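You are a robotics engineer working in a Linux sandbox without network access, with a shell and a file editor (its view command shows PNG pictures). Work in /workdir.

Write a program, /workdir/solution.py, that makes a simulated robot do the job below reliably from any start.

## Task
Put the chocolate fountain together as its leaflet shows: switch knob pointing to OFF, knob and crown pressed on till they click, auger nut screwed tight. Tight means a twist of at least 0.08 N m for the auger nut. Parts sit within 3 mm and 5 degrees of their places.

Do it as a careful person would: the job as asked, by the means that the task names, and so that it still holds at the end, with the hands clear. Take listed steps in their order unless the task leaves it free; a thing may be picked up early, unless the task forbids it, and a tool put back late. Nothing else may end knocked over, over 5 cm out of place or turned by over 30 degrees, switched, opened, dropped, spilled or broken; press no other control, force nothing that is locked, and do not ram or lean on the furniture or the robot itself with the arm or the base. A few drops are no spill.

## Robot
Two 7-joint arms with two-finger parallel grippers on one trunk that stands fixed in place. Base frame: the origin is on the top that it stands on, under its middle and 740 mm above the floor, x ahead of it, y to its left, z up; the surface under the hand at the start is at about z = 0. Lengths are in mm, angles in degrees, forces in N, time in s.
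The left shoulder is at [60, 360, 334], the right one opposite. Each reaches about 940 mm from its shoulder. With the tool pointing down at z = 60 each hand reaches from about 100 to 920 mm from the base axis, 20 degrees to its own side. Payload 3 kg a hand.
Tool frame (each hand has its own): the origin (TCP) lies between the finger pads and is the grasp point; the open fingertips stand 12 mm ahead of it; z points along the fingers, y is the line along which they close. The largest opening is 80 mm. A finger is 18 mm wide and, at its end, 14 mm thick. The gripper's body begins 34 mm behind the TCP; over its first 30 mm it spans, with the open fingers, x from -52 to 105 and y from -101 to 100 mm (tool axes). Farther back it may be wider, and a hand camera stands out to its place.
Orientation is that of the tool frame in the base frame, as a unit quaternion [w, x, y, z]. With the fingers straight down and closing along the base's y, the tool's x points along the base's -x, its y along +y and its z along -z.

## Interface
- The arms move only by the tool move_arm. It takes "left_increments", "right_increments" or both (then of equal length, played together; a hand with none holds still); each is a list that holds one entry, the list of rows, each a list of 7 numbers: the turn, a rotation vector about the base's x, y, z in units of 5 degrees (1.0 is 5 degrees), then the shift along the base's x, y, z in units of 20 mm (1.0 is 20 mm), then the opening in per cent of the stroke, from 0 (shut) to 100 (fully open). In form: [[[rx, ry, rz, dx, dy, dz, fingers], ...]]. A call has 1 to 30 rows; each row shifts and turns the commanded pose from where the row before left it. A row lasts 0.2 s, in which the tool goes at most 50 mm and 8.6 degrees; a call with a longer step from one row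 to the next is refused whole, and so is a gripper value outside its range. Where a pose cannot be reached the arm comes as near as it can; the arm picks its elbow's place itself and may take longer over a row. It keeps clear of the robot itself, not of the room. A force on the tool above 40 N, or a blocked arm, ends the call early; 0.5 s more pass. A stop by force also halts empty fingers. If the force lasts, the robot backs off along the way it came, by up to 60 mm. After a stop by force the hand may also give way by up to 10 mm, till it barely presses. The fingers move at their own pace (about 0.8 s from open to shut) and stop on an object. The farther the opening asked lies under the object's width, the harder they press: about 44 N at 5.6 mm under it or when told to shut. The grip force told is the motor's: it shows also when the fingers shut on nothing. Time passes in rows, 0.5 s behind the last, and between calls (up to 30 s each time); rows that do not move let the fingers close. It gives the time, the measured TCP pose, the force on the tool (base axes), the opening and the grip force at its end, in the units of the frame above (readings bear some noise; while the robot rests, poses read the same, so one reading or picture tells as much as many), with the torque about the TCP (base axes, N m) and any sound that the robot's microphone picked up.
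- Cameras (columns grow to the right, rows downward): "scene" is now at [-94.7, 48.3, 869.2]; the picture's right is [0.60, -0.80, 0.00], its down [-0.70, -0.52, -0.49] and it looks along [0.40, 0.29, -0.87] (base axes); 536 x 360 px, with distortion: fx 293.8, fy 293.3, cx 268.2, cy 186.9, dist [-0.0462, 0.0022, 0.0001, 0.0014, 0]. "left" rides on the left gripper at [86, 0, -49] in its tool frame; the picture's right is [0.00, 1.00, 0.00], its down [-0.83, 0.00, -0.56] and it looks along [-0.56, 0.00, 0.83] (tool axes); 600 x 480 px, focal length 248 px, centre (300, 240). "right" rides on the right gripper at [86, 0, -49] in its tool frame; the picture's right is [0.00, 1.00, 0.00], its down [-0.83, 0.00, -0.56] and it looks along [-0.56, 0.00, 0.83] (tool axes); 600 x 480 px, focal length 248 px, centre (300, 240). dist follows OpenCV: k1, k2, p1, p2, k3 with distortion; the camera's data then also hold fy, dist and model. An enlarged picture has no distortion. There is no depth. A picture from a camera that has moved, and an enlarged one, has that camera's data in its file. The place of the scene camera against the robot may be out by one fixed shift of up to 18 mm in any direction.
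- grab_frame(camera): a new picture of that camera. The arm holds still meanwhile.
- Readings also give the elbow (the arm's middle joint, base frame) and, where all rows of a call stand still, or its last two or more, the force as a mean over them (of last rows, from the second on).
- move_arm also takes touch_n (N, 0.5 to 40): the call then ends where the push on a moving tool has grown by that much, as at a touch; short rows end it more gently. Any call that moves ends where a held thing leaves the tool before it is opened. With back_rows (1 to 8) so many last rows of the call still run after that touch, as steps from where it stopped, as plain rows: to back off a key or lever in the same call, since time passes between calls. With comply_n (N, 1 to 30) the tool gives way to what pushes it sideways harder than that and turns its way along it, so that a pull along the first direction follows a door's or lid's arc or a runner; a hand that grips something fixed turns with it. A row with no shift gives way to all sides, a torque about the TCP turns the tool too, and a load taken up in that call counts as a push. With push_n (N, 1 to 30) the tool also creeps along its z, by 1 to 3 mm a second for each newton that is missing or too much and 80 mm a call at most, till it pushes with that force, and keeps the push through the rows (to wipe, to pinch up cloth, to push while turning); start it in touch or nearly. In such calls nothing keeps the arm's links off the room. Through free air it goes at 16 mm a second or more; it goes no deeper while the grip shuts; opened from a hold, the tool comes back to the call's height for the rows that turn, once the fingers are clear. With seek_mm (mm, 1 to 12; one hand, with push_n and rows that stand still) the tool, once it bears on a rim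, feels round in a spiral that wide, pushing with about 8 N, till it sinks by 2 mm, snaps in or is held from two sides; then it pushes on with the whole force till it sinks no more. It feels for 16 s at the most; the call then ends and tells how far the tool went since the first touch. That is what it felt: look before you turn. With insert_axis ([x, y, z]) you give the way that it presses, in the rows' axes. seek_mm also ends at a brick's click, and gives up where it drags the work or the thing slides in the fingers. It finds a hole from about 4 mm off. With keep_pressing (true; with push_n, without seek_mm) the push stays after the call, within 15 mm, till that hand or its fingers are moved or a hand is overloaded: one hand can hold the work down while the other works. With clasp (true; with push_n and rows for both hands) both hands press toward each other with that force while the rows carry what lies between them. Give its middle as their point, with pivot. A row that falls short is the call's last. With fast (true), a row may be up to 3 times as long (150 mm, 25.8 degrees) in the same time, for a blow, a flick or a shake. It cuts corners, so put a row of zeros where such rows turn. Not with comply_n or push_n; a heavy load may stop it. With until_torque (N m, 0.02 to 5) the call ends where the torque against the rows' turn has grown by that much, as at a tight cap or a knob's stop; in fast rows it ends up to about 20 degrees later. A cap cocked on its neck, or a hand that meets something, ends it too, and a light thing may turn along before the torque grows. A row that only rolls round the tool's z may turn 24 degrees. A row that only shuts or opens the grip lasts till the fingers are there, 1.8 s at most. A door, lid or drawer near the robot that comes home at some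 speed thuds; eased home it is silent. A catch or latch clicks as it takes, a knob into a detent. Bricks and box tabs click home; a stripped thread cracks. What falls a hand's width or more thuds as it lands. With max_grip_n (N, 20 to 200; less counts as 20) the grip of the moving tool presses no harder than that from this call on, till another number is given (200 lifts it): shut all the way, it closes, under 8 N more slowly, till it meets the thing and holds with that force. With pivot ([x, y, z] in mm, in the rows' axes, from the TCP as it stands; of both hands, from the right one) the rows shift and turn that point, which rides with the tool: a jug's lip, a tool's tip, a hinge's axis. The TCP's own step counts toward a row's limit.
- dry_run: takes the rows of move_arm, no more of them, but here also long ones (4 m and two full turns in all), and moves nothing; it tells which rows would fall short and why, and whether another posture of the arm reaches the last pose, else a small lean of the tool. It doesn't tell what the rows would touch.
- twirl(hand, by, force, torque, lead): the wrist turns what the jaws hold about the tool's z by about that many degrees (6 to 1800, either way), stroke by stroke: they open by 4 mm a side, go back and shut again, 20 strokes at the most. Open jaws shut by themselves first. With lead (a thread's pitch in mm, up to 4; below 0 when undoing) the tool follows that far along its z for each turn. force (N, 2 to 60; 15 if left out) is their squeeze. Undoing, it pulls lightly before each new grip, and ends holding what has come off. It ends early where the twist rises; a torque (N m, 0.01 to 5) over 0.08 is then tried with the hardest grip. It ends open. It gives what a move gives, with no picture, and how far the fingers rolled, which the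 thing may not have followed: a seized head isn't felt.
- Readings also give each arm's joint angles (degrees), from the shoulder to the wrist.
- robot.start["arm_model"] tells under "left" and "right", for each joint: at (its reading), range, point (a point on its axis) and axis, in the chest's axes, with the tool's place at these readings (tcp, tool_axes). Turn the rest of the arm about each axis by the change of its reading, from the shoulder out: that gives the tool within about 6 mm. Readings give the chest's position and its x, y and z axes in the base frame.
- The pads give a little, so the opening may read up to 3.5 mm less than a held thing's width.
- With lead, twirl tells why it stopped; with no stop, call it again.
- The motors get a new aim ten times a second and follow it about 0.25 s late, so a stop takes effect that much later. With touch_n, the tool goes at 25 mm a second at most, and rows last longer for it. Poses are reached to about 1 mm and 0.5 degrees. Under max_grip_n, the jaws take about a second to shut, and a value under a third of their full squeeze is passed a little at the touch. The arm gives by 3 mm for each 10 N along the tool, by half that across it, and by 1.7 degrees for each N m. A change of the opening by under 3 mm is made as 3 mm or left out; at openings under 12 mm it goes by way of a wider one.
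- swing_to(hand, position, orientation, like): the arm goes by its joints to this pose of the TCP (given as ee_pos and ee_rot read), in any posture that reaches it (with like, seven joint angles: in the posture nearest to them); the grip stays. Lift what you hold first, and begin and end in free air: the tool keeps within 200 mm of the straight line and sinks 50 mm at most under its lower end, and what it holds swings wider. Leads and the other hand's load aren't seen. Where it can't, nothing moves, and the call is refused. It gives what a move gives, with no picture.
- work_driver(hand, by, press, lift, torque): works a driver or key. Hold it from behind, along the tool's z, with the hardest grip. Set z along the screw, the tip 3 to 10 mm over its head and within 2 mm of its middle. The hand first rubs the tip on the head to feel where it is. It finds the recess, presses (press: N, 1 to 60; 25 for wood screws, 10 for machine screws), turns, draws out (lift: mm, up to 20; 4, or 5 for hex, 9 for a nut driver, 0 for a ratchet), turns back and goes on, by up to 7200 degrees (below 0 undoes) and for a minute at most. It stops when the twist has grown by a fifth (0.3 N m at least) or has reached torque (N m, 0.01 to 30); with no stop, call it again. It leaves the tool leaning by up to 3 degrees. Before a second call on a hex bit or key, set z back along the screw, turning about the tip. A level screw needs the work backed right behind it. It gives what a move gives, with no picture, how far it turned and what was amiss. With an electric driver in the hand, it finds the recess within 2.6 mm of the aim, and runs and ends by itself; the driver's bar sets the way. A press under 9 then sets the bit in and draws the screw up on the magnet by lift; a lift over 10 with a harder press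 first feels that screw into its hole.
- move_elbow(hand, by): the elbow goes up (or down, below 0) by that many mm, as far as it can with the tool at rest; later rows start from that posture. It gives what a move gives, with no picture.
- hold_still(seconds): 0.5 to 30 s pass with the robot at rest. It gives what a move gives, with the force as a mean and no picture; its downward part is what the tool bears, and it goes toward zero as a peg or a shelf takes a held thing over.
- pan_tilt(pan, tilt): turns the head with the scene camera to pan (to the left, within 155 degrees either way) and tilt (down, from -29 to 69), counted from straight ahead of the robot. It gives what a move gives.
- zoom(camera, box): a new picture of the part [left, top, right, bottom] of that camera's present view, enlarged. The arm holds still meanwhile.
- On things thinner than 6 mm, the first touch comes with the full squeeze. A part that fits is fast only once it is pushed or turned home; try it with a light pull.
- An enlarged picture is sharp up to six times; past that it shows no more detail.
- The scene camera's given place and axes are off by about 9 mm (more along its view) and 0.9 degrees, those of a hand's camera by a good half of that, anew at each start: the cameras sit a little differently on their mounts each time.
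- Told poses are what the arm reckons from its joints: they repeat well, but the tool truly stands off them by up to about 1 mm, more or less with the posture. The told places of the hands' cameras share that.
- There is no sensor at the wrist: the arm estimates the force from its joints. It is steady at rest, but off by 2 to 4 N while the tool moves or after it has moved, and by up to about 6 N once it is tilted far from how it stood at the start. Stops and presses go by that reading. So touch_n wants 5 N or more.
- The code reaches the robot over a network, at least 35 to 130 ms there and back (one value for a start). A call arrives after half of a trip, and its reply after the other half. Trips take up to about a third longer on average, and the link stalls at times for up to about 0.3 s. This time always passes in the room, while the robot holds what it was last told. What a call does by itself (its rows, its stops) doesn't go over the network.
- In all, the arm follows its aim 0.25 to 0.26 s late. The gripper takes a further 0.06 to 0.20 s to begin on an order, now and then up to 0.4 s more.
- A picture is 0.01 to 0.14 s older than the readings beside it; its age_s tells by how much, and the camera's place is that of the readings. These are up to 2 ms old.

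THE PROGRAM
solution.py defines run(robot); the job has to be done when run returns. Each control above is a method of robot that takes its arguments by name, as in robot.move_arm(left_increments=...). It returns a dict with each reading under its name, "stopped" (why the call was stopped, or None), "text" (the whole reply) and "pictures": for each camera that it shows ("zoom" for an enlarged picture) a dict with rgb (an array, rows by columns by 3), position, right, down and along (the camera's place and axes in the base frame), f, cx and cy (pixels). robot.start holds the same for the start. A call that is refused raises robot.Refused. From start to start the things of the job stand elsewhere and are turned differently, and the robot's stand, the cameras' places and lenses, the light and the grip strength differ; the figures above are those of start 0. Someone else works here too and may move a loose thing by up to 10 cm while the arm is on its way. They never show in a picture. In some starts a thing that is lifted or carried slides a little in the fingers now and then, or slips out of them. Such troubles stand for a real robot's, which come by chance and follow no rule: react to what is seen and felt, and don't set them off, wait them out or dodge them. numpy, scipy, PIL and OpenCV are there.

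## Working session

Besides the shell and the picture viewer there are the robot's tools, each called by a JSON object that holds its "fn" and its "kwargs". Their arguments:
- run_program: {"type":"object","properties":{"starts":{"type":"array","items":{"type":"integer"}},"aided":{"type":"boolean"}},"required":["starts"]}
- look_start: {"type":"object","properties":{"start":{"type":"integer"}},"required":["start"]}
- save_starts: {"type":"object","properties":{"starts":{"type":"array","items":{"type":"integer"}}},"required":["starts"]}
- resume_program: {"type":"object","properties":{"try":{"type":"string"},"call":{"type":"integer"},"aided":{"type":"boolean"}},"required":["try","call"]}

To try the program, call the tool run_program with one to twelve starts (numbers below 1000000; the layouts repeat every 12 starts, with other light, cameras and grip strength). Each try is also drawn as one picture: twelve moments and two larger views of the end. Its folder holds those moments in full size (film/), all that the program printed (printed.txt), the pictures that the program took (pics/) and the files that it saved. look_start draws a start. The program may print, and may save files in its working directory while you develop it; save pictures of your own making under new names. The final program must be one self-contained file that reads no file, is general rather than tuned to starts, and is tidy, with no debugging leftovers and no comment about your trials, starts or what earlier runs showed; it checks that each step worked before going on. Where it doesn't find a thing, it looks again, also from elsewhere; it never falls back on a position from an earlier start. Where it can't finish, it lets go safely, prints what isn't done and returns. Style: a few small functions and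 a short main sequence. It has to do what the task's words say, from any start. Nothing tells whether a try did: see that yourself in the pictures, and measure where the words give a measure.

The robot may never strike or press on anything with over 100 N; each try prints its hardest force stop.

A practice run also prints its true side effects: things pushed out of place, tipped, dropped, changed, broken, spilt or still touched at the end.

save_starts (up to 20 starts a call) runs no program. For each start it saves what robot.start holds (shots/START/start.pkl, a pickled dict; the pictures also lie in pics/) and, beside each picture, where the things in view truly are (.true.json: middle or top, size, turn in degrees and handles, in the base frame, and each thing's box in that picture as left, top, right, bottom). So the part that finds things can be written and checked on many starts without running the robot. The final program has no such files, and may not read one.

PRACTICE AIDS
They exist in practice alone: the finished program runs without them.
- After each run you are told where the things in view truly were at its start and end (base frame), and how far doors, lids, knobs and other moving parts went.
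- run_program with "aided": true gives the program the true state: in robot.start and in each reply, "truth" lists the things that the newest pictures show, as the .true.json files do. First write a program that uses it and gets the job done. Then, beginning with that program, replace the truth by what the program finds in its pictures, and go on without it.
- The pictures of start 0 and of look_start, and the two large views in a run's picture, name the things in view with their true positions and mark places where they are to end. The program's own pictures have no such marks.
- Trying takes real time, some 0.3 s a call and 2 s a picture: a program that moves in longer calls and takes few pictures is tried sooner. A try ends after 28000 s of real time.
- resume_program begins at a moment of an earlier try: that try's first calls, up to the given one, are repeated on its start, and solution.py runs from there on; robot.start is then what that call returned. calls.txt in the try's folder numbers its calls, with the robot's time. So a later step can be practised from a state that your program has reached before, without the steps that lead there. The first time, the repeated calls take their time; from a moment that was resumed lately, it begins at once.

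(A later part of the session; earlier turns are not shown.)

{"fn": "run_program", "kwargs": {"starts": [181,182,183,184,185,186,187,188,189,190,191,192], "aided": false}}

```text
start 181: the program ran to its end; ended at 694 s after 392 calls; force stops 0; side effects: none; picture: runs/067_start181/film.png
truly, at the start (base frame, mm): fountain base middle [345.0, 480.0, 40.0], turned -94.0 degrees; steel basin middle [385.0, 690.0, 22.0], turned -65.0 degrees; auger middle [223.0, 688.0, 79.0], turned -52.0 degrees; large tier middle [400.0, 310.0, 13.0], turned -90.0 degrees; medium tier middle [269.0, 330.0, 13.0], turned -95.0 degrees; small tier middle [310.0, 195.0, 12.0], turned -90.0 degrees; switch knob middle [170.0, 248.0, 9.0], turned 8.0 degrees; crown middle [416.0, 200.0, 9.0], turned -81.0 degrees; pump leaflet middle [589.0, 140.0, 133.0], turned -90.0 degrees; prize wheel leaflet middle [675.0, -187.0, 133.0], turned 0.0 degrees; thumb nut middle [309.0, -76.0, 123.0], turned -90.0 degrees; fountain leaflet middle [589.0, 570.0, 133.0], turned -90.0 degrees; thumb nut middle [265.0, 1.0, 123.0], turned -90.0 degrees; clamp ring middle [265.0, -39.0, 116.0], turned -90.0 degrees; pump housing middle [265.0, -67.0, 97.0], turned -90.0 degrees; thumb nut middle [221.0, -76.0, 123.0], turned -90.0 degrees
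truly, at the end (base frame, mm): fountain base middle [345.0, 480.0, 40.0], turned -93.0 degrees; steel basin middle [372.0, 478.0, 74.0], turned -93.0 degrees; auger middle [372.0, 478.0, 133.0], turned -100.0 degrees; tower middle [380.0, 477.0, 120.0], turned -93.0 degrees; large tier middle [371.0, 478.0, 108.0], turned -33.0 degrees; medium tier middle [372.0, 478.0, 135.0], turned -40.0 degrees; small tier middle [372.0, 477.0, 159.0], turned -34.0 degrees; switch knob middle [270.0, 485.0, 35.0], turned -93.0 degrees; crown middle [372.0, 478.0, 185.0], turned -11.0 degrees; auger nut middle [372.0, 478.0, 203.0], turned 160.0 degrees; thumb nut middle [309.0, -76.0, 123.0], turned -90.0 degrees; drying stand middle [223.0, 688.0, 12.0], turned -72.0 degrees; thumb nut middle [221.0, -76.0, 123.0], turned -90.0 degrees; clamp ring middle [265.0, -39.0, 116.0], turned -90.0 degrees; pump housing middle [265.0, -67.0, 97.0], turned -90.0 degrees; lock cap middle [265.0, -50.0, 94.0], turned -90.0 degrees

start 182: the program ran to its end; ended at 699 s after 391 calls; force stops 0; side effects: none; picture: runs/067_start182/film.png
truly, at the start (base frame, mm): fountain base middle [357.0, 466.0, 40.0], turned -89.0 degrees; steel basin middle [385.0, 690.0, 22.0], turned -65.0 degrees; auger middle [219.0, 636.0, 79.0], turned -93.0 degrees; tower middle [367.0, 831.0, 65.0], turned -39.0 degrees; large tier middle [400.0, 310.0, 13.0], turned -90.0 degrees; medium tier middle [208.0, 315.0, 13.0], turned -103.0 degrees; small tier middle [310.0, 195.0, 12.0], turned -90.0 degrees; switch knob middle [208.0, 216.0, 9.0], turned -46.0 degrees; crown middle [449.0, 160.0, 9.0], turned -75.0 degrees; auger nut middle [172.0, 499.0, 12.0], turned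 -71.0 degrees; pump leaflet middle [589.0, 140.0, 133.0], turned -90.0 degrees; drying stand middle [219.0, 636.0, 12.0], turned -113.0 degrees; thumb nut middle [309.0, -76.0, 123.0], turned -90.0 degrees; thumb nut middle [265.0, 1.0, 123.0], turned -90.0 degrees; prize wheel leaflet middle [675.0, -187.0, 133.0], turned 0.0 degrees; feeder leaflet middle [791.0, 320.0, 133.0], turned 90.0 degrees
truly, at the end (base frame, mm): fountain base middle [357.0, 466.0, 40.0], turned -89.0 degrees; steel basin middle [384.0, 466.0, 74.0], turned 151.0 degrees; auger middle [384.0, 466.0, 133.0], turned -95.0 degrees; tower middle [392.0, 466.0, 120.0], turned -89.0 degrees; large tier middle [383.0, 465.0, 108.0], turned -89.0 degrees; medium tier middle [384.0, 465.0, 135.0], turned -71.0 degrees; small tier middle [383.0, 465.0, 159.0], turned -30.0 degrees; switch knob middle [282.0, 465.0, 35.0], turned -89.0 degrees; crown middle [384.0, 466.0, 185.0], turned -47.0 degrees; auger nut middle [384.0, 466.0, 203.0], turned -102.0 degrees; thumb nut middle [309.0, -76.0, 123.0], turned -90.0 degrees; drying stand middle [219.0, 636.0, 12.0], turned -113.0 degrees; thumb nut middle [221.0, -76.0, 123.0], turned -90.0 degrees; clamp ring middle [265.0, -39.0, 116.0], turned -90.0 degrees; pump housing middle [265.0, -67.0, 97.0], turned -90.0 degrees; lock cap middle [265.0, -50.0, 94.0], turned -90.0 degrees

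start 183: the program ran to its end; ended at 718 s after 414 calls; force stops 0; side effects: none; picture: runs/067_start183/film.png
truly, at the start (base frame, mm): fountain base middle [357.0, 477.0, 40.0], turned -96.0 degrees; steel basin middle [385.0, 690.0, 22.0], turned -65.0 degrees; tower middle [133.0, 739.0, 65.0], turned -3.0 degrees; large tier middle [400.0, 310.0, 13.0], turned -90.0 degrees; medium tier middle [215.0, 317.0, 13.0], turned -82.0 degrees; small tier middle [310.0, 195.0, 12.0], turned -90.0 degrees; switch knob middle [100.0, 240.0, 9.0], turned 0.0 degrees; crown middle [439.0, 185.0, 9.0], turned -76.0 degrees; auger nut middle [189.0, 508.0, 12.0], turned -119.0 degrees; pump leaflet middle [589.0, 140.0, 133.0], turned -90.0 degrees; fountain leaflet middle [589.0, 570.0, 133.0], turned -90.0 degrees; drying stand middle [174.0, 642.0, 12.0], turned -79.0 degrees; thumb nut middle [309.0, -76.0, 123.0], turned -90.0 degrees; thumb nut middle [265.0, 1.0, 123.0], turned -90.0 degrees; prize wheel leaflet middle [675.0, -187.0, 133.0], turned 0.0 degrees; feeder leaflet middle [791.0, 320.0, 133.0], turned 90.0 degrees
truly, at the end (base frame, mm): fountain base middle [357.0, 477.0, 40.0], turned -96.0 degrees; steel basin middle [385.0, 474.0, 74.0], turned -96.0 degrees; auger middle [385.0, 474.0, 133.0], turned -99.0 degrees; tower middle [393.0, 473.0, 120.0], turned -96.0 degrees; large tier middle [384.0, 475.0, 108.0], turned -97.0 degrees; medium tier middle [384.0, 473.0, 135.0], turned -49.0 degrees; small tier middle [385.0, 473.0, 159.0], turned -33.0 degrees; switch knob middle [283.0, 485.0, 35.0], turned -96.0 degrees; crown middle [385.0, 474.0, 185.0], turned -51.0 degrees; auger nut middle [385.0,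 474.0, 203.0], turned 140.0 degrees; thumb nut middle [309.0, -76.0, 123.0], turned -90.0 degrees; drying stand middle [174.0, 642.0, 12.0], turned -79.0 degrees; thumb nut middle [221.0, -76.0, 123.0], turned -90.0 degrees; clamp ring middle [265.0, -39.0, 116.0], turned -90.0 degrees; pump housing middle [265.0, -67.0, 97.0], turned -90.0 degrees; lock cap middle [265.0, -50.0, 94.0], turned -90.0 degrees
Trouble: the switch knob slipped out of the fingers.

start 184: the program ran to its end; ended at 720 s after 397 calls; force stops 0; side effects: none; picture: runs/067_start184/film.png
truly, at the start (base frame, mm): fountain base middle [351.0, 479.0, 40.0], turned -96.0 degrees; steel basin middle [385.0, 690.0, 22.0], turned -65.0 degrees; auger middle [233.0, 641.0, 79.0], turned -64.0 degrees; tower middle [140.0, 680.0, 65.0], turned -16.0 degrees; large tier middle [400.0, 310.0, 13.0], turned -90.0 degrees; medium tier middle [263.0, 315.0, 13.0], turned -80.0 degrees; small tier middle [310.0, 195.0, 12.0], turned -90.0 degrees; switch knob middle [168.0, 284.0, 9.0], turned -39.0 degrees; crown middle [446.0, 157.0, 9.0], turned -67.0 degrees; auger nut middle [194.0, 560.0, 12.0], turned -106.0 degrees; pump leaflet middle [589.0, 140.0, 133.0], turned -90.0 degrees; thumb nut middle [309.0, -76.0, 123.0], turned -90.0 degrees; thumb nut middle [265.0, 1.0, 123.0], turned -90.0 degrees; prize wheel leaflet middle [675.0, -187.0, 133.0], turned 0.0 degrees; clamp ring middle [265.0, -39.0, 116.0], turned -90.0 degrees; pump housing middle [265.0, -67.0, 97.0], turned -90.0 degrees
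truly, at the end (base frame, mm): fountain base middle [351.0, 479.0, 40.0], turned -96.0 degrees; steel basin middle [378.0, 476.0, 74.0], turned -95.0 degrees; auger middle [378.0, 476.0, 133.0], turned -98.0 degrees; tower middle [387.0, 476.0, 120.0], turned -95.0 degrees; large tier middle [379.0, 476.0, 108.0], turned -94.0 degrees; medium tier middle [378.0, 476.0, 135.0], turned -13.0 degrees; small tier middle [379.0, 477.0, 159.0], turned -39.0 degrees; switch knob middle [277.0, 486.0, 35.0], turned -96.0 degrees; crown middle [379.0, 477.0, 185.0], turned -41.0 degrees; auger nut middle [378.0, 476.0, 203.0], turned -144.0 degrees; thumb nut middle [309.0, -76.0, 123.0], turned -90.0 degrees; drying stand middle [233.0, 641.0, 12.0], turned -84.0 degrees; thumb nut middle [221.0, -76.0, 123.0], turned -90.0 degrees; clamp ring middle [265.0, -39.0, 116.0], turned -90.0 degrees; pump housing middle [265.0, -67.0, 97.0], turned -90.0 degrees; coin trap middle [265.0, -50.0, 86.0], turned -90.0 degrees

start 185: the program ran to its end; ended at 700 s after 398 calls; force stops 0; side effects: none; picture: runs/067_start185/film.png
truly, at the start (base frame, mm): fountain base middle [355.0, 470.0, 40.0], turned -87.0 degrees; steel basin middle [385.0, 690.0, 22.0], turned -65.0 degrees; large tier middle [400.0, 310.0, 13.0], turned -90.0 degrees; medium tier middle [258.0, 305.0, 13.0], turned -85.0 degrees; small tier middle [310.0, 195.0, 12.0], turned -90.0 degrees; switch knob middle [133.0, 256.0, 9.0], turned -13.0 degrees; crown middle [391.0, 209.0, 9.0], turned -82.0 degrees; pump leaflet middle [589.0, 140.0, 133.0], turned -90.0 degrees; thumb nut middle [265.0, 1.0, 123.0], turned -90.0 degrees; thumb nut middle [309.0, -76.0, 123.0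], turned -90.0 degrees; clamp ring middle [265.0, -39.0, 116.0], turned -90.0 degrees; pump housing middle [265.0, -67.0, 97.0], turned -90.0 degrees; fountain leaflet middle [589.0, 570.0, 133.0], turned -90.0 degrees; thumb nut middle [221.0, -76.0, 123.0], turned -90.0 degrees; scrap tray middle [255.0, 100.0, 11.0], turned -90.0 degrees; pump motor middle [265.0, -50.0, 61.0], turned -90.0 degrees
truly, at the end (base frame, mm): fountain base middle [355.0, 470.0, 40.0], turned -87.0 degrees; steel basin middle [381.0, 472.0, 74.0], turned -87.0 degrees; auger middle [382.0, 472.0, 133.0], turned -180.0 degrees; tower middle [390.0, 472.0, 120.0], turned -87.0 degrees; large tier middle [382.0, 472.0, 108.0], turned -87.0 degrees; medium tier middle [382.0, 472.0, 135.0], turned -18.0 degrees; small tier middle [382.0, 471.0, 159.0], turned -27.0 degrees; switch knob middle [280.0, 467.0, 35.0], turned -88.0 degrees; crown middle [382.0, 472.0, 185.0], turned -17.0 degrees; auger nut middle [382.0, 472.0, 203.0], turned -138.0 degrees; thumb nut middle [309.0, -76.0, 123.0], turned -90.0 degrees; thumb nut middle [221.0, -76.0, 123.0], turned -90.0 degrees; drying stand middle [192.0, 629.0, 12.0], turned -98.0 degrees; clamp ring middle [265.0, -39.0, 116.0], turned -90.0 degrees; pump housing middle [265.0, -67.0, 97.0], turned -90.0 degrees; lock cap middle [265.0, -50.0, 94.0], turned -90.0 degrees

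start 186: the program ran to its end; ended at 836 s after 461 calls; force stops 0; side effects: none; picture: runs/067_start186/film.png
truly, at the start (base frame, mm): fountain base middle [354.0, 481.0, 40.0], turned -94.0 degrees; steel basin middle [385.0, 690.0, 22.0], turned -65.0 degrees; auger middle [217.0, 645.0, 79.0], turned -66.0 degrees; tower middle [156.0, 745.0, 65.0], turned -5.0 degrees; large tier middle [400.0, 310.0, 13.0], turned -90.0 degrees; medium tier middle [261.0, 298.0, 13.0], turned -89.0 degrees; small tier middle [310.0, 195.0, 12.0], turned -90.0 degrees; switch knob middle [140.0, 257.0, 9.0], turned -24.0 degrees; crown middle [408.0, 202.0, 9.0], turned -92.0 degrees; pump leaflet middle [589.0, 140.0, 133.0], turned -90.0 degrees; thumb nut middle [265.0, 1.0, 123.0], turned -90.0 degrees; fountain leaflet middle [589.0, 570.0, 133.0], turned -90.0 degrees; thumb nut middle [309.0, -76.0, 123.0], turned -90.0 degrees; clamp ring middle [265.0, -39.0, 116.0], turned -90.0 degrees; drying stand middle [217.0, 645.0, 12.0], turned -86.0 degrees; pump housing middle [265.0, -67.0, 97.0], turned -90.0 degrees
truly, at the end (base frame, mm): fountain base middle [354.0, 481.0, 40.0], turned -94.0 degrees; steel basin middle [381.0, 479.0, 74.0], turned -93.0 degrees; auger middle [381.0, 479.0, 133.0], turned -97.0 degrees; tower middle [389.0, 478.0, 120.0], turned -93.0 degrees; large tier middle [380.0, 478.0, 108.0], turned -84.0 degrees; medium tier middle [380.0, 478.0, 135.0], turned -120.0 degrees; small tier middle [380.0, 478.0, 159.0], turned -34.0 degrees; switch knob middle [279.0, 486.0, 35.0], turned -94.0 degrees; crown middle [380.0, 478.0, 185.0], turned -29.0 degrees; auger nut middle [381.0, 479.0, 203.0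], turned -132.0 degrees; thumb nut middle [309.0, -76.0, 123.0], turned -90.0 degrees; drying stand middle [217.0, 645.0, 12.0], turned -86.0 degrees; thumb nut middle [221.0, -76.0, 123.0], turned -90.0 degrees; clamp ring middle [265.0, -39.0, 116.0], turned -90.0 degrees; pump housing middle [265.0, -67.0, 97.0], turned -90.0 degrees; lock cap middle [265.0, -50.0, 94.0], turned -90.0 degrees
Trouble: the auger nut is not where it was expected.
Trouble: the medium tier slipped out of the fingers.

start 187: the program ran to its end; ended at 694 s after 394 calls; force stops 0; side effects: none; picture: runs/067_start187/film.png
truly, at the start (base frame, mm): fountain base middle [338.0, 490.0, 40.0], turned -90.0 degrees; steel basin middle [385.0, 690.0, 22.0], turned -65.0 degrees; auger middle [220.0, 659.0, 79.0], turned -71.0 degrees; tower middle [116.0, 635.0, 65.0], turned -36.0 degrees; large tier middle [386.0, 336.0, 13.0], turned -92.0 degrees; medium tier middle [195.0, 337.0, 13.0], turned -87.0 degrees; small tier middle [301.0, 213.0, 12.0], turned -96.0 degrees; switch knob middle [135.0, 210.0, 9.0], turned -33.0 degrees; crown middle [418.0, 232.0, 9.0], turned -108.0 degrees; auger nut middle [198.0, 523.0, 12.0], turned -85.0 degrees; pump leaflet middle [589.0, 140.0, 133.0], turned -90.0 degrees; thumb nut middle [309.0, -76.0, 123.0], turned -90.0 degrees; thumb nut middle [265.0, 1.0, 123.0], turned -90.0 degrees; drying stand middle [220.0, 659.0, 12.0], turned -91.0 degrees; clamp ring middle [265.0, -39.0, 116.0], turned -90.0 degrees; pump housing middle [265.0, -67.0, 97.0], turned -90.0 degrees
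truly, at the end (base frame, mm): fountain base middle [338.0, 490.0, 40.0], turned -90.0 degrees; steel basin middle [366.0, 490.0, 74.0], turned -90.0 degrees; auger middle [365.0, 490.0, 133.0], turned -94.0 degrees; tower middle [374.0, 490.0, 120.0], turned -90.0 degrees; large tier middle [366.0, 490.0, 108.0], turned -156.0 degrees; medium tier middle [366.0, 490.0, 135.0], turned -20.0 degrees; small tier middle [366.0, 490.0, 159.0], turned -39.0 degrees; switch knob middle [263.0, 490.0, 35.0], turned -90.0 degrees; crown middle [365.0, 490.0, 185.0], turned -82.0 degrees; auger nut middle [365.0, 490.0, 203.0], turned 148.0 degrees; thumb nut middle [309.0, -76.0, 123.0], turned -90.0 degrees; drying stand middle [220.0, 658.0, 12.0], turned -91.0 degrees; thumb nut middle [221.0, -76.0, 123.0], turned -90.0 degrees; clamp ring middle [265.0, -39.0, 116.0], turned -90.0 degrees; pump housing middle [265.0, -67.0, 97.0], turned -90.0 degrees; lock cap middle [265.0, -50.0, 94.0], turned -90.0 degrees

start 188: the program ran to its end; ended at 721 s after 422 calls; force stops 0; side effects: none; picture: runs/067_start188/film.png
truly, at the start (base frame, mm): fountain base middle [316.0, 471.0, 40.0], turned -91.0 degrees; steel basin middle [385.0, 690.0, 22.0], turned -65.0 degrees; auger middle [181.0, 654.0, 79.0], turned -81.0 degrees; tower middle [202.0, 754.0, 65.0], turned -71.0 degrees; large tier middle [404.0, 312.0, 13.0], turned -94.0 degrees; medium tier middle [250.0, 327.0, 13.0], turned -90.0 degrees; small tier middle [310.0, 195.0, 12.0], turned -90.0 degrees; switch knob middle [126.0, 226.0, 9.0], turned -22.0 degrees; crown middle [392.0, 152.0, 9.0], turned -55.0 degrees; auger nut middle [205.0, 581.0, 12.0], turned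 -103.0 degrees; pump leaflet middle [589.0, 140.0, 133.0], turned -90.0 degrees; prize wheel leaflet middle [675.0, -187.0, 133.0], turned 0.0 degrees; thumb nut middle [309.0, -76.0, 123.0], turned -90.0 degrees; drying stand middle [181.0, 654.0, 12.0], turned -101.0 degrees; feeder leaflet middle [791.0, 320.0, 133.0], turned 90.0 degrees; gable middle [953.0, 90.0, 66.0], turned 180.0 degrees
truly, at the end (base frame, mm): fountain base middle [345.0, 482.0, 40.0], turned -89.0 degrees; steel basin middle [373.0, 482.0, 74.0], turned -88.0 degrees; auger middle [373.0, 483.0, 133.0], turned -92.0 degrees; tower middle [381.0, 483.0, 120.0], turned -88.0 degrees; large tier middle [372.0, 482.0, 108.0], turned -88.0 degrees; medium tier middle [373.0, 482.0, 135.0], turned -27.0 degrees; small tier middle [374.0, 482.0, 159.0], turned -30.0 degrees; switch knob middle [271.0, 481.0, 35.0], turned -89.0 degrees; crown middle [373.0, 482.0, 185.0], turned 6.0 degrees; auger nut middle [373.0, 483.0, 203.0], turned -153.0 degrees; thumb nut middle [309.0, -76.0, 123.0], turned -90.0 degrees; drying stand middle [180.0, 654.0, 12.0], turned -101.0 degrees; thumb nut middle [221.0, -76.0, 123.0], turned -90.0 degrees; clamp ring middle [265.0, -39.0, 116.0], turned -90.0 degrees; pump housing middle [265.0, -67.0, 97.0], turned -90.0 degrees; lock cap middle [265.0, -50.0, 94.0], turned -90.0 degrees

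start 189: the program ran to its end; ended at 931 s after 505 calls; force stops 0; side effects: none; picture: runs/067_start189/film.png
truly, at the start (base frame, mm): fountain base middle [352.0, 480.0, 40.0], turned -91.0 degrees; steel basin middle [386.0, 692.0, 22.0], turned -68.0 degrees; auger middle [215.0, 649.0, 79.0], turned -76.0 degrees; tower middle [202.0, 794.0, 65.0], turned -52.0 degrees; large tier middle [400.0, 312.0, 13.0], turned -94.0 degrees; medium tier middle [232.0, 315.0, 13.0], turned -77.0 degrees; small tier middle [310.0, 195.0, 12.0], turned -90.0 degrees; switch knob middle [215.0, 218.0, 9.0], turned -48.0 degrees; crown middle [439.0, 192.0, 9.0], turned -95.0 degrees; pump leaflet middle [589.0, 140.0, 133.0], turned -90.0 degrees; prize wheel leaflet middle [675.0, -187.0, 133.0], turned 0.0 degrees; thumb nut middle [309.0, -76.0, 123.0], turned -90.0 degrees; fountain leaflet middle [589.0, 570.0, 133.0], turned -90.0 degrees; thumb nut middle [265.0, 1.0, 123.0], turned -90.0 degrees; drying stand middle [215.0, 649.0, 12.0], turned -96.0 degrees; clamp ring middle [265.0, -39.0, 116.0], turned -90.0 degrees
truly, at the end (base frame, mm): fountain base middle [352.0, 480.0, 40.0], turned -91.0 degrees; steel basin middle [379.0, 479.0, 74.0], turned -91.0 degrees; auger middle [379.0, 480.0, 133.0], turned -96.0 degrees; tower middle [387.0, 480.0, 120.0], turned -91.0 degrees; large tier middle [379.0, 480.0, 108.0], turned -91.0 degrees; medium tier middle [379.0, 480.0, 135.0], turned -81.0 degrees; small tier middle [379.0, 480.0, 159.0], turned -31.0 degrees; switch knob middle [277.0, 481.0, 35.0], turned -91.0 degrees; crown middle [379.0, 480.0, 185.0], turned 138.0 degrees; auger nut middle [379.0, 480.0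, 203.0], turned -162.0 degrees; thumb nut middle [309.0, -76.0, 123.0], turned -90.0 degrees; drying stand middle [215.0, 649.0, 12.0], turned -96.0 degrees; thumb nut middle [221.0, -76.0, 123.0], turned -90.0 degrees; clamp ring middle [265.0, -39.0, 116.0], turned -90.0 degrees; pump housing middle [265.0, -67.0, 97.0], turned -90.0 degrees; lock cap middle [265.0, -50.0, 94.0], turned -90.0 degrees
Trouble: the crown slipped out of the fingers.

start 190: the program ran to its end; ended at 701 s after 418 calls; force stops 0; side effects: none; picture: runs/067_start190/film.png
truly, at the start (base frame, mm): fountain base middle [355.0, 476.0, 40.0], turned -85.0 degrees; steel basin middle [381.0, 703.0, 22.0], turned -72.0 degrees; large tier middle [400.0, 310.0, 13.0], turned -90.0 degrees; medium tier middle [234.0, 307.0, 13.0], turned -102.0 degrees; small tier middle [310.0, 195.0, 12.0], turned -90.0 degrees; switch knob middle [163.0, 190.0, 9.0], turned -35.0 degrees; crown middle [440.0, 188.0, 9.0], turned -73.0 degrees; pump leaflet middle [589.0, 140.0, 133.0], turned -90.0 degrees; thumb nut middle [309.0, -76.0, 123.0], turned -90.0 degrees; thumb nut middle [265.0, 1.0, 123.0], turned -90.0 degrees; clamp ring middle [265.0, -39.0, 116.0], turned -90.0 degrees; pump housing middle [265.0, -67.0, 97.0], turned -90.0 degrees; fountain leaflet middle [589.0, 570.0, 133.0], turned -90.0 degrees; thumb nut middle [221.0, -76.0, 123.0], turned -90.0 degrees; pump motor middle [265.0, -50.0, 61.0], turned -90.0 degrees; prize wheel leaflet middle [675.0, -186.0, 133.0], turned 0.0 degrees
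truly, at the end (base frame, mm): fountain base middle [326.0, 522.0, 40.0], turned -81.0 degrees; steel basin middle [353.0, 526.0, 74.0], turned -81.0 degrees; auger middle [353.0, 526.0, 133.0], turned -85.0 degrees; tower middle [362.0, 528.0, 120.0], turned -81.0 degrees; large tier middle [354.0, 526.0, 108.0], turned -54.0 degrees; medium tier middle [354.0, 527.0, 135.0], turned -59.0 degrees; small tier middle [354.0, 527.0, 159.0], turned -19.0 degrees; switch knob middle [252.0, 511.0, 35.0], turned -81.0 degrees; crown middle [354.0, 527.0, 185.0], turned -36.0 degrees; auger nut middle [353.0, 526.0, 203.0], turned -48.0 degrees; thumb nut middle [309.0, -76.0, 123.0], turned -90.0 degrees; thumb nut middle [221.0, -76.0, 123.0], turned -90.0 degrees; clamp ring middle [265.0, -39.0, 116.0], turned -90.0 degrees; pump housing middle [265.0, -67.0, 97.0], turned -90.0 degrees; drying stand middle [146.0, 596.0, 12.0], turned -66.0 degrees; lock cap middle [265.0, -50.0, 94.0], turned -90.0 degrees
Trouble: the base is not where it was expected.

start 191: the program ran to its end; ended at 703 s after 393 calls; force stops 0; side effects: none; picture: runs/067_start191/film.png
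truly, at the start (base frame, mm): fountain base middle [355.0, 481.0, 40.0], turned -89.0 degrees; steel basin middle [385.0, 690.0, 22.0], turned -65.0 degrees; auger middle [147.0, 621.0, 79.0], turned -42.0 degrees; tower middle [222.0, 766.0, 65.0], turned -42.0 degrees; large tier middle [390.0, 316.0, 13.0], turned -85.0 degrees; medium tier middle [221.0, 333.0, 13.0], turned -98.0 degrees; small tier middle [310.0, 195.0, 12.0], turned -90.0 degrees; switch knob middle [231.0, 196.0, 9.0], turned 4.0 degrees; crown middle [403.0, 138.0, 9.0], turned -91.0 degrees; auger nut middle [174.0, 524.0, 12.0], turned -102.0 degrees; pump leaflet middle [589.0, 140.0, 133.0], turned -90.0 degrees; drying stand middle [147.0, 621.0, 12.0], turned -62.0 degrees; thumb nut middle [309.0, -76.0, 123.0], turned -90.0 degrees; prize wheel leaflet middle [675.0, -187.0, 133.0], turned 0.0 degrees; thumb nut middle [265.0, 1.0, 123.0], turned -90.0 degrees; clamp ring middle [265.0, -39.0, 116.0], turned -90.0 degrees
truly, at the end (base frame, mm): fountain base middle [355.0, 481.0, 40.0], turned -89.0 degrees; steel basin middle [383.0, 482.0, 74.0], turned -89.0 degrees; auger middle [383.0, 481.0, 133.0], turned -93.0 degrees; tower middle [392.0, 482.0, 120.0], turned -89.0 degrees; large tier middle [384.0, 482.0, 108.0], turned -139.0 degrees; medium tier middle [384.0, 482.0, 135.0], turned -13.0 degrees; small tier middle [384.0, 482.0, 159.0], turned -27.0 degrees; switch knob middle [281.0, 479.0, 35.0], turned -89.0 degrees; crown middle [384.0, 482.0, 185.0], turned -27.0 degrees; auger nut middle [383.0, 481.0, 203.0], turned -97.0 degrees; thumb nut middle [309.0, -76.0, 123.0], turned -90.0 degrees; thumb nut middle [221.0, -76.0, 123.0], turned -90.0 degrees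; clamp ring middle [265.0, -39.0, 116.0], turned -90.0 degrees; drying stand middle [147.0, 622.0, 12.0], turned -62.0 degrees; pump housing middle [265.0, -67.0, 97.0], turned -90.0 degrees; lock cap middle [265.0, -50.0, 94.0], turned -90.0 degrees

start 192: the program ran to its end; ended at 713 s after 393 calls; force stops 0; side effects: none; picture: runs/067_start192/film.png
truly, at the start (base frame, mm): fountain base middle [335.0, 466.0, 40.0], turned -92.0 degrees; steel basin middle [385.0, 690.0, 22.0], turned -65.0 degrees; auger middle [199.0, 650.0, 79.0], turned -86.0 degrees; tower middle [236.0, 808.0, 65.0], turned -31.0 degrees; large tier middle [400.0, 310.0, 13.0], turned -90.0 degrees; medium tier middle [217.0, 311.0, 13.0], turned -100.0 degrees; small tier middle [310.0, 195.0, 12.0], turned -90.0 degrees; switch knob middle [110.0, 253.0, 9.0], turned -20.0 degrees; crown middle [402.0, 175.0, 9.0], turned -70.0 degrees; auger nut middle [176.0, 554.0, 12.0], turned -99.0 degrees; pump leaflet middle [589.0, 140.0, 133.0], turned -90.0 degrees; prize wheel leaflet middle [675.0, -187.0, 133.0], turned 0.0 degrees; thumb nut middle [309.0, -76.0, 123.0], turned -90.0 degrees; drying stand middle [199.0, 650.0, 12.0], turned -106.0 degrees; thumb nut middle [265.0, 1.0, 123.0], turned -90.0 degrees; clamp ring middle [265.0, -39.0, 116.0], turned -90.0 degrees
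truly, at the end (base frame, mm): fountain base middle [335.0, 466.0, 40.0], turned -92.0 degrees; steel basin middle [363.0, 466.0, 74.0], turned -92.0 degrees; auger middle [362.0, 466.0, 133.0], turned 177.0 degrees; tower middle [370.0, 465.0, 120.0], turned -92.0 degrees; large tier middle [362.0, 466.0, 108.0], turned -30.0 degrees; medium tier middle [362.0, 465.0, 135.0], turned -30.0 degrees; small tier middle [362.0, 465.0, 159.0], turned -58.0 degrees; switch knob middle [260.0, 469.0, 35.0], turned -92.0 degrees; crown middle [362.0, 465.0, 185.0], turned -11.0 degrees; auger nut middle [362.0, 466.0, 203.0], turned -158.0 degrees; thumb nut middle [309.0, -76.0, 123.0], turned -90.0 degrees; drying stand middle [199.0, 650.0, 12.0], turned -106.0 degrees; thumb nut middle [221.0, -76.0, 123.0], turned -90.0 degrees; clamp ring middle [265.0, -39.0, 116.0], turned -90.0 degrees; pump housing middle [265.0, -67.0, 97.0], turned -90.0 degrees; coin trap middle [265.0, -50.0, 86.0], turned -90.0 degrees
```

```bash
cd /workdir && ls runs/067_start181 && for r in runs/067_start1*; do echo "$r: $(cat $r/printed.txt | tr '\n' '|')"; done; tail -12 runs/067_start181/calls.txt | cut -c1-300
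```

```text
calls.txt
film
film.png
pics
printed.txt
solution.py
runs/067_start181: 
runs/067_start182: 
runs/067_start183: Trouble: the switch knob slipped out of the fingers.|
runs/067_start184: 
runs/067_start185: 
runs/067_start186: Trouble: the auger nut is not where it was expected.|Trouble: the medium tier slipped out of the fingers.|
runs/067_start187: 
runs/067_start188: 
runs/067_start189: Trouble: the crown slipped out of the fingers.|
runs/067_start190: Trouble: the base is not where it was expected.|
runs/067_start191: 
runs/067_start192: 
381 527.1 s zoom
382 528.6 s move_arm
383 529.8 s move_arm
384 531.5 s move_arm
385 594.4 s twirl
386 664.6 s twirl
387 685.6 s twirl
388 686.6 s move_arm
389 688.0 s move_arm
390 688.1 s zoom
391 688.4 s dry_run
392 693.6 s move_arm
```

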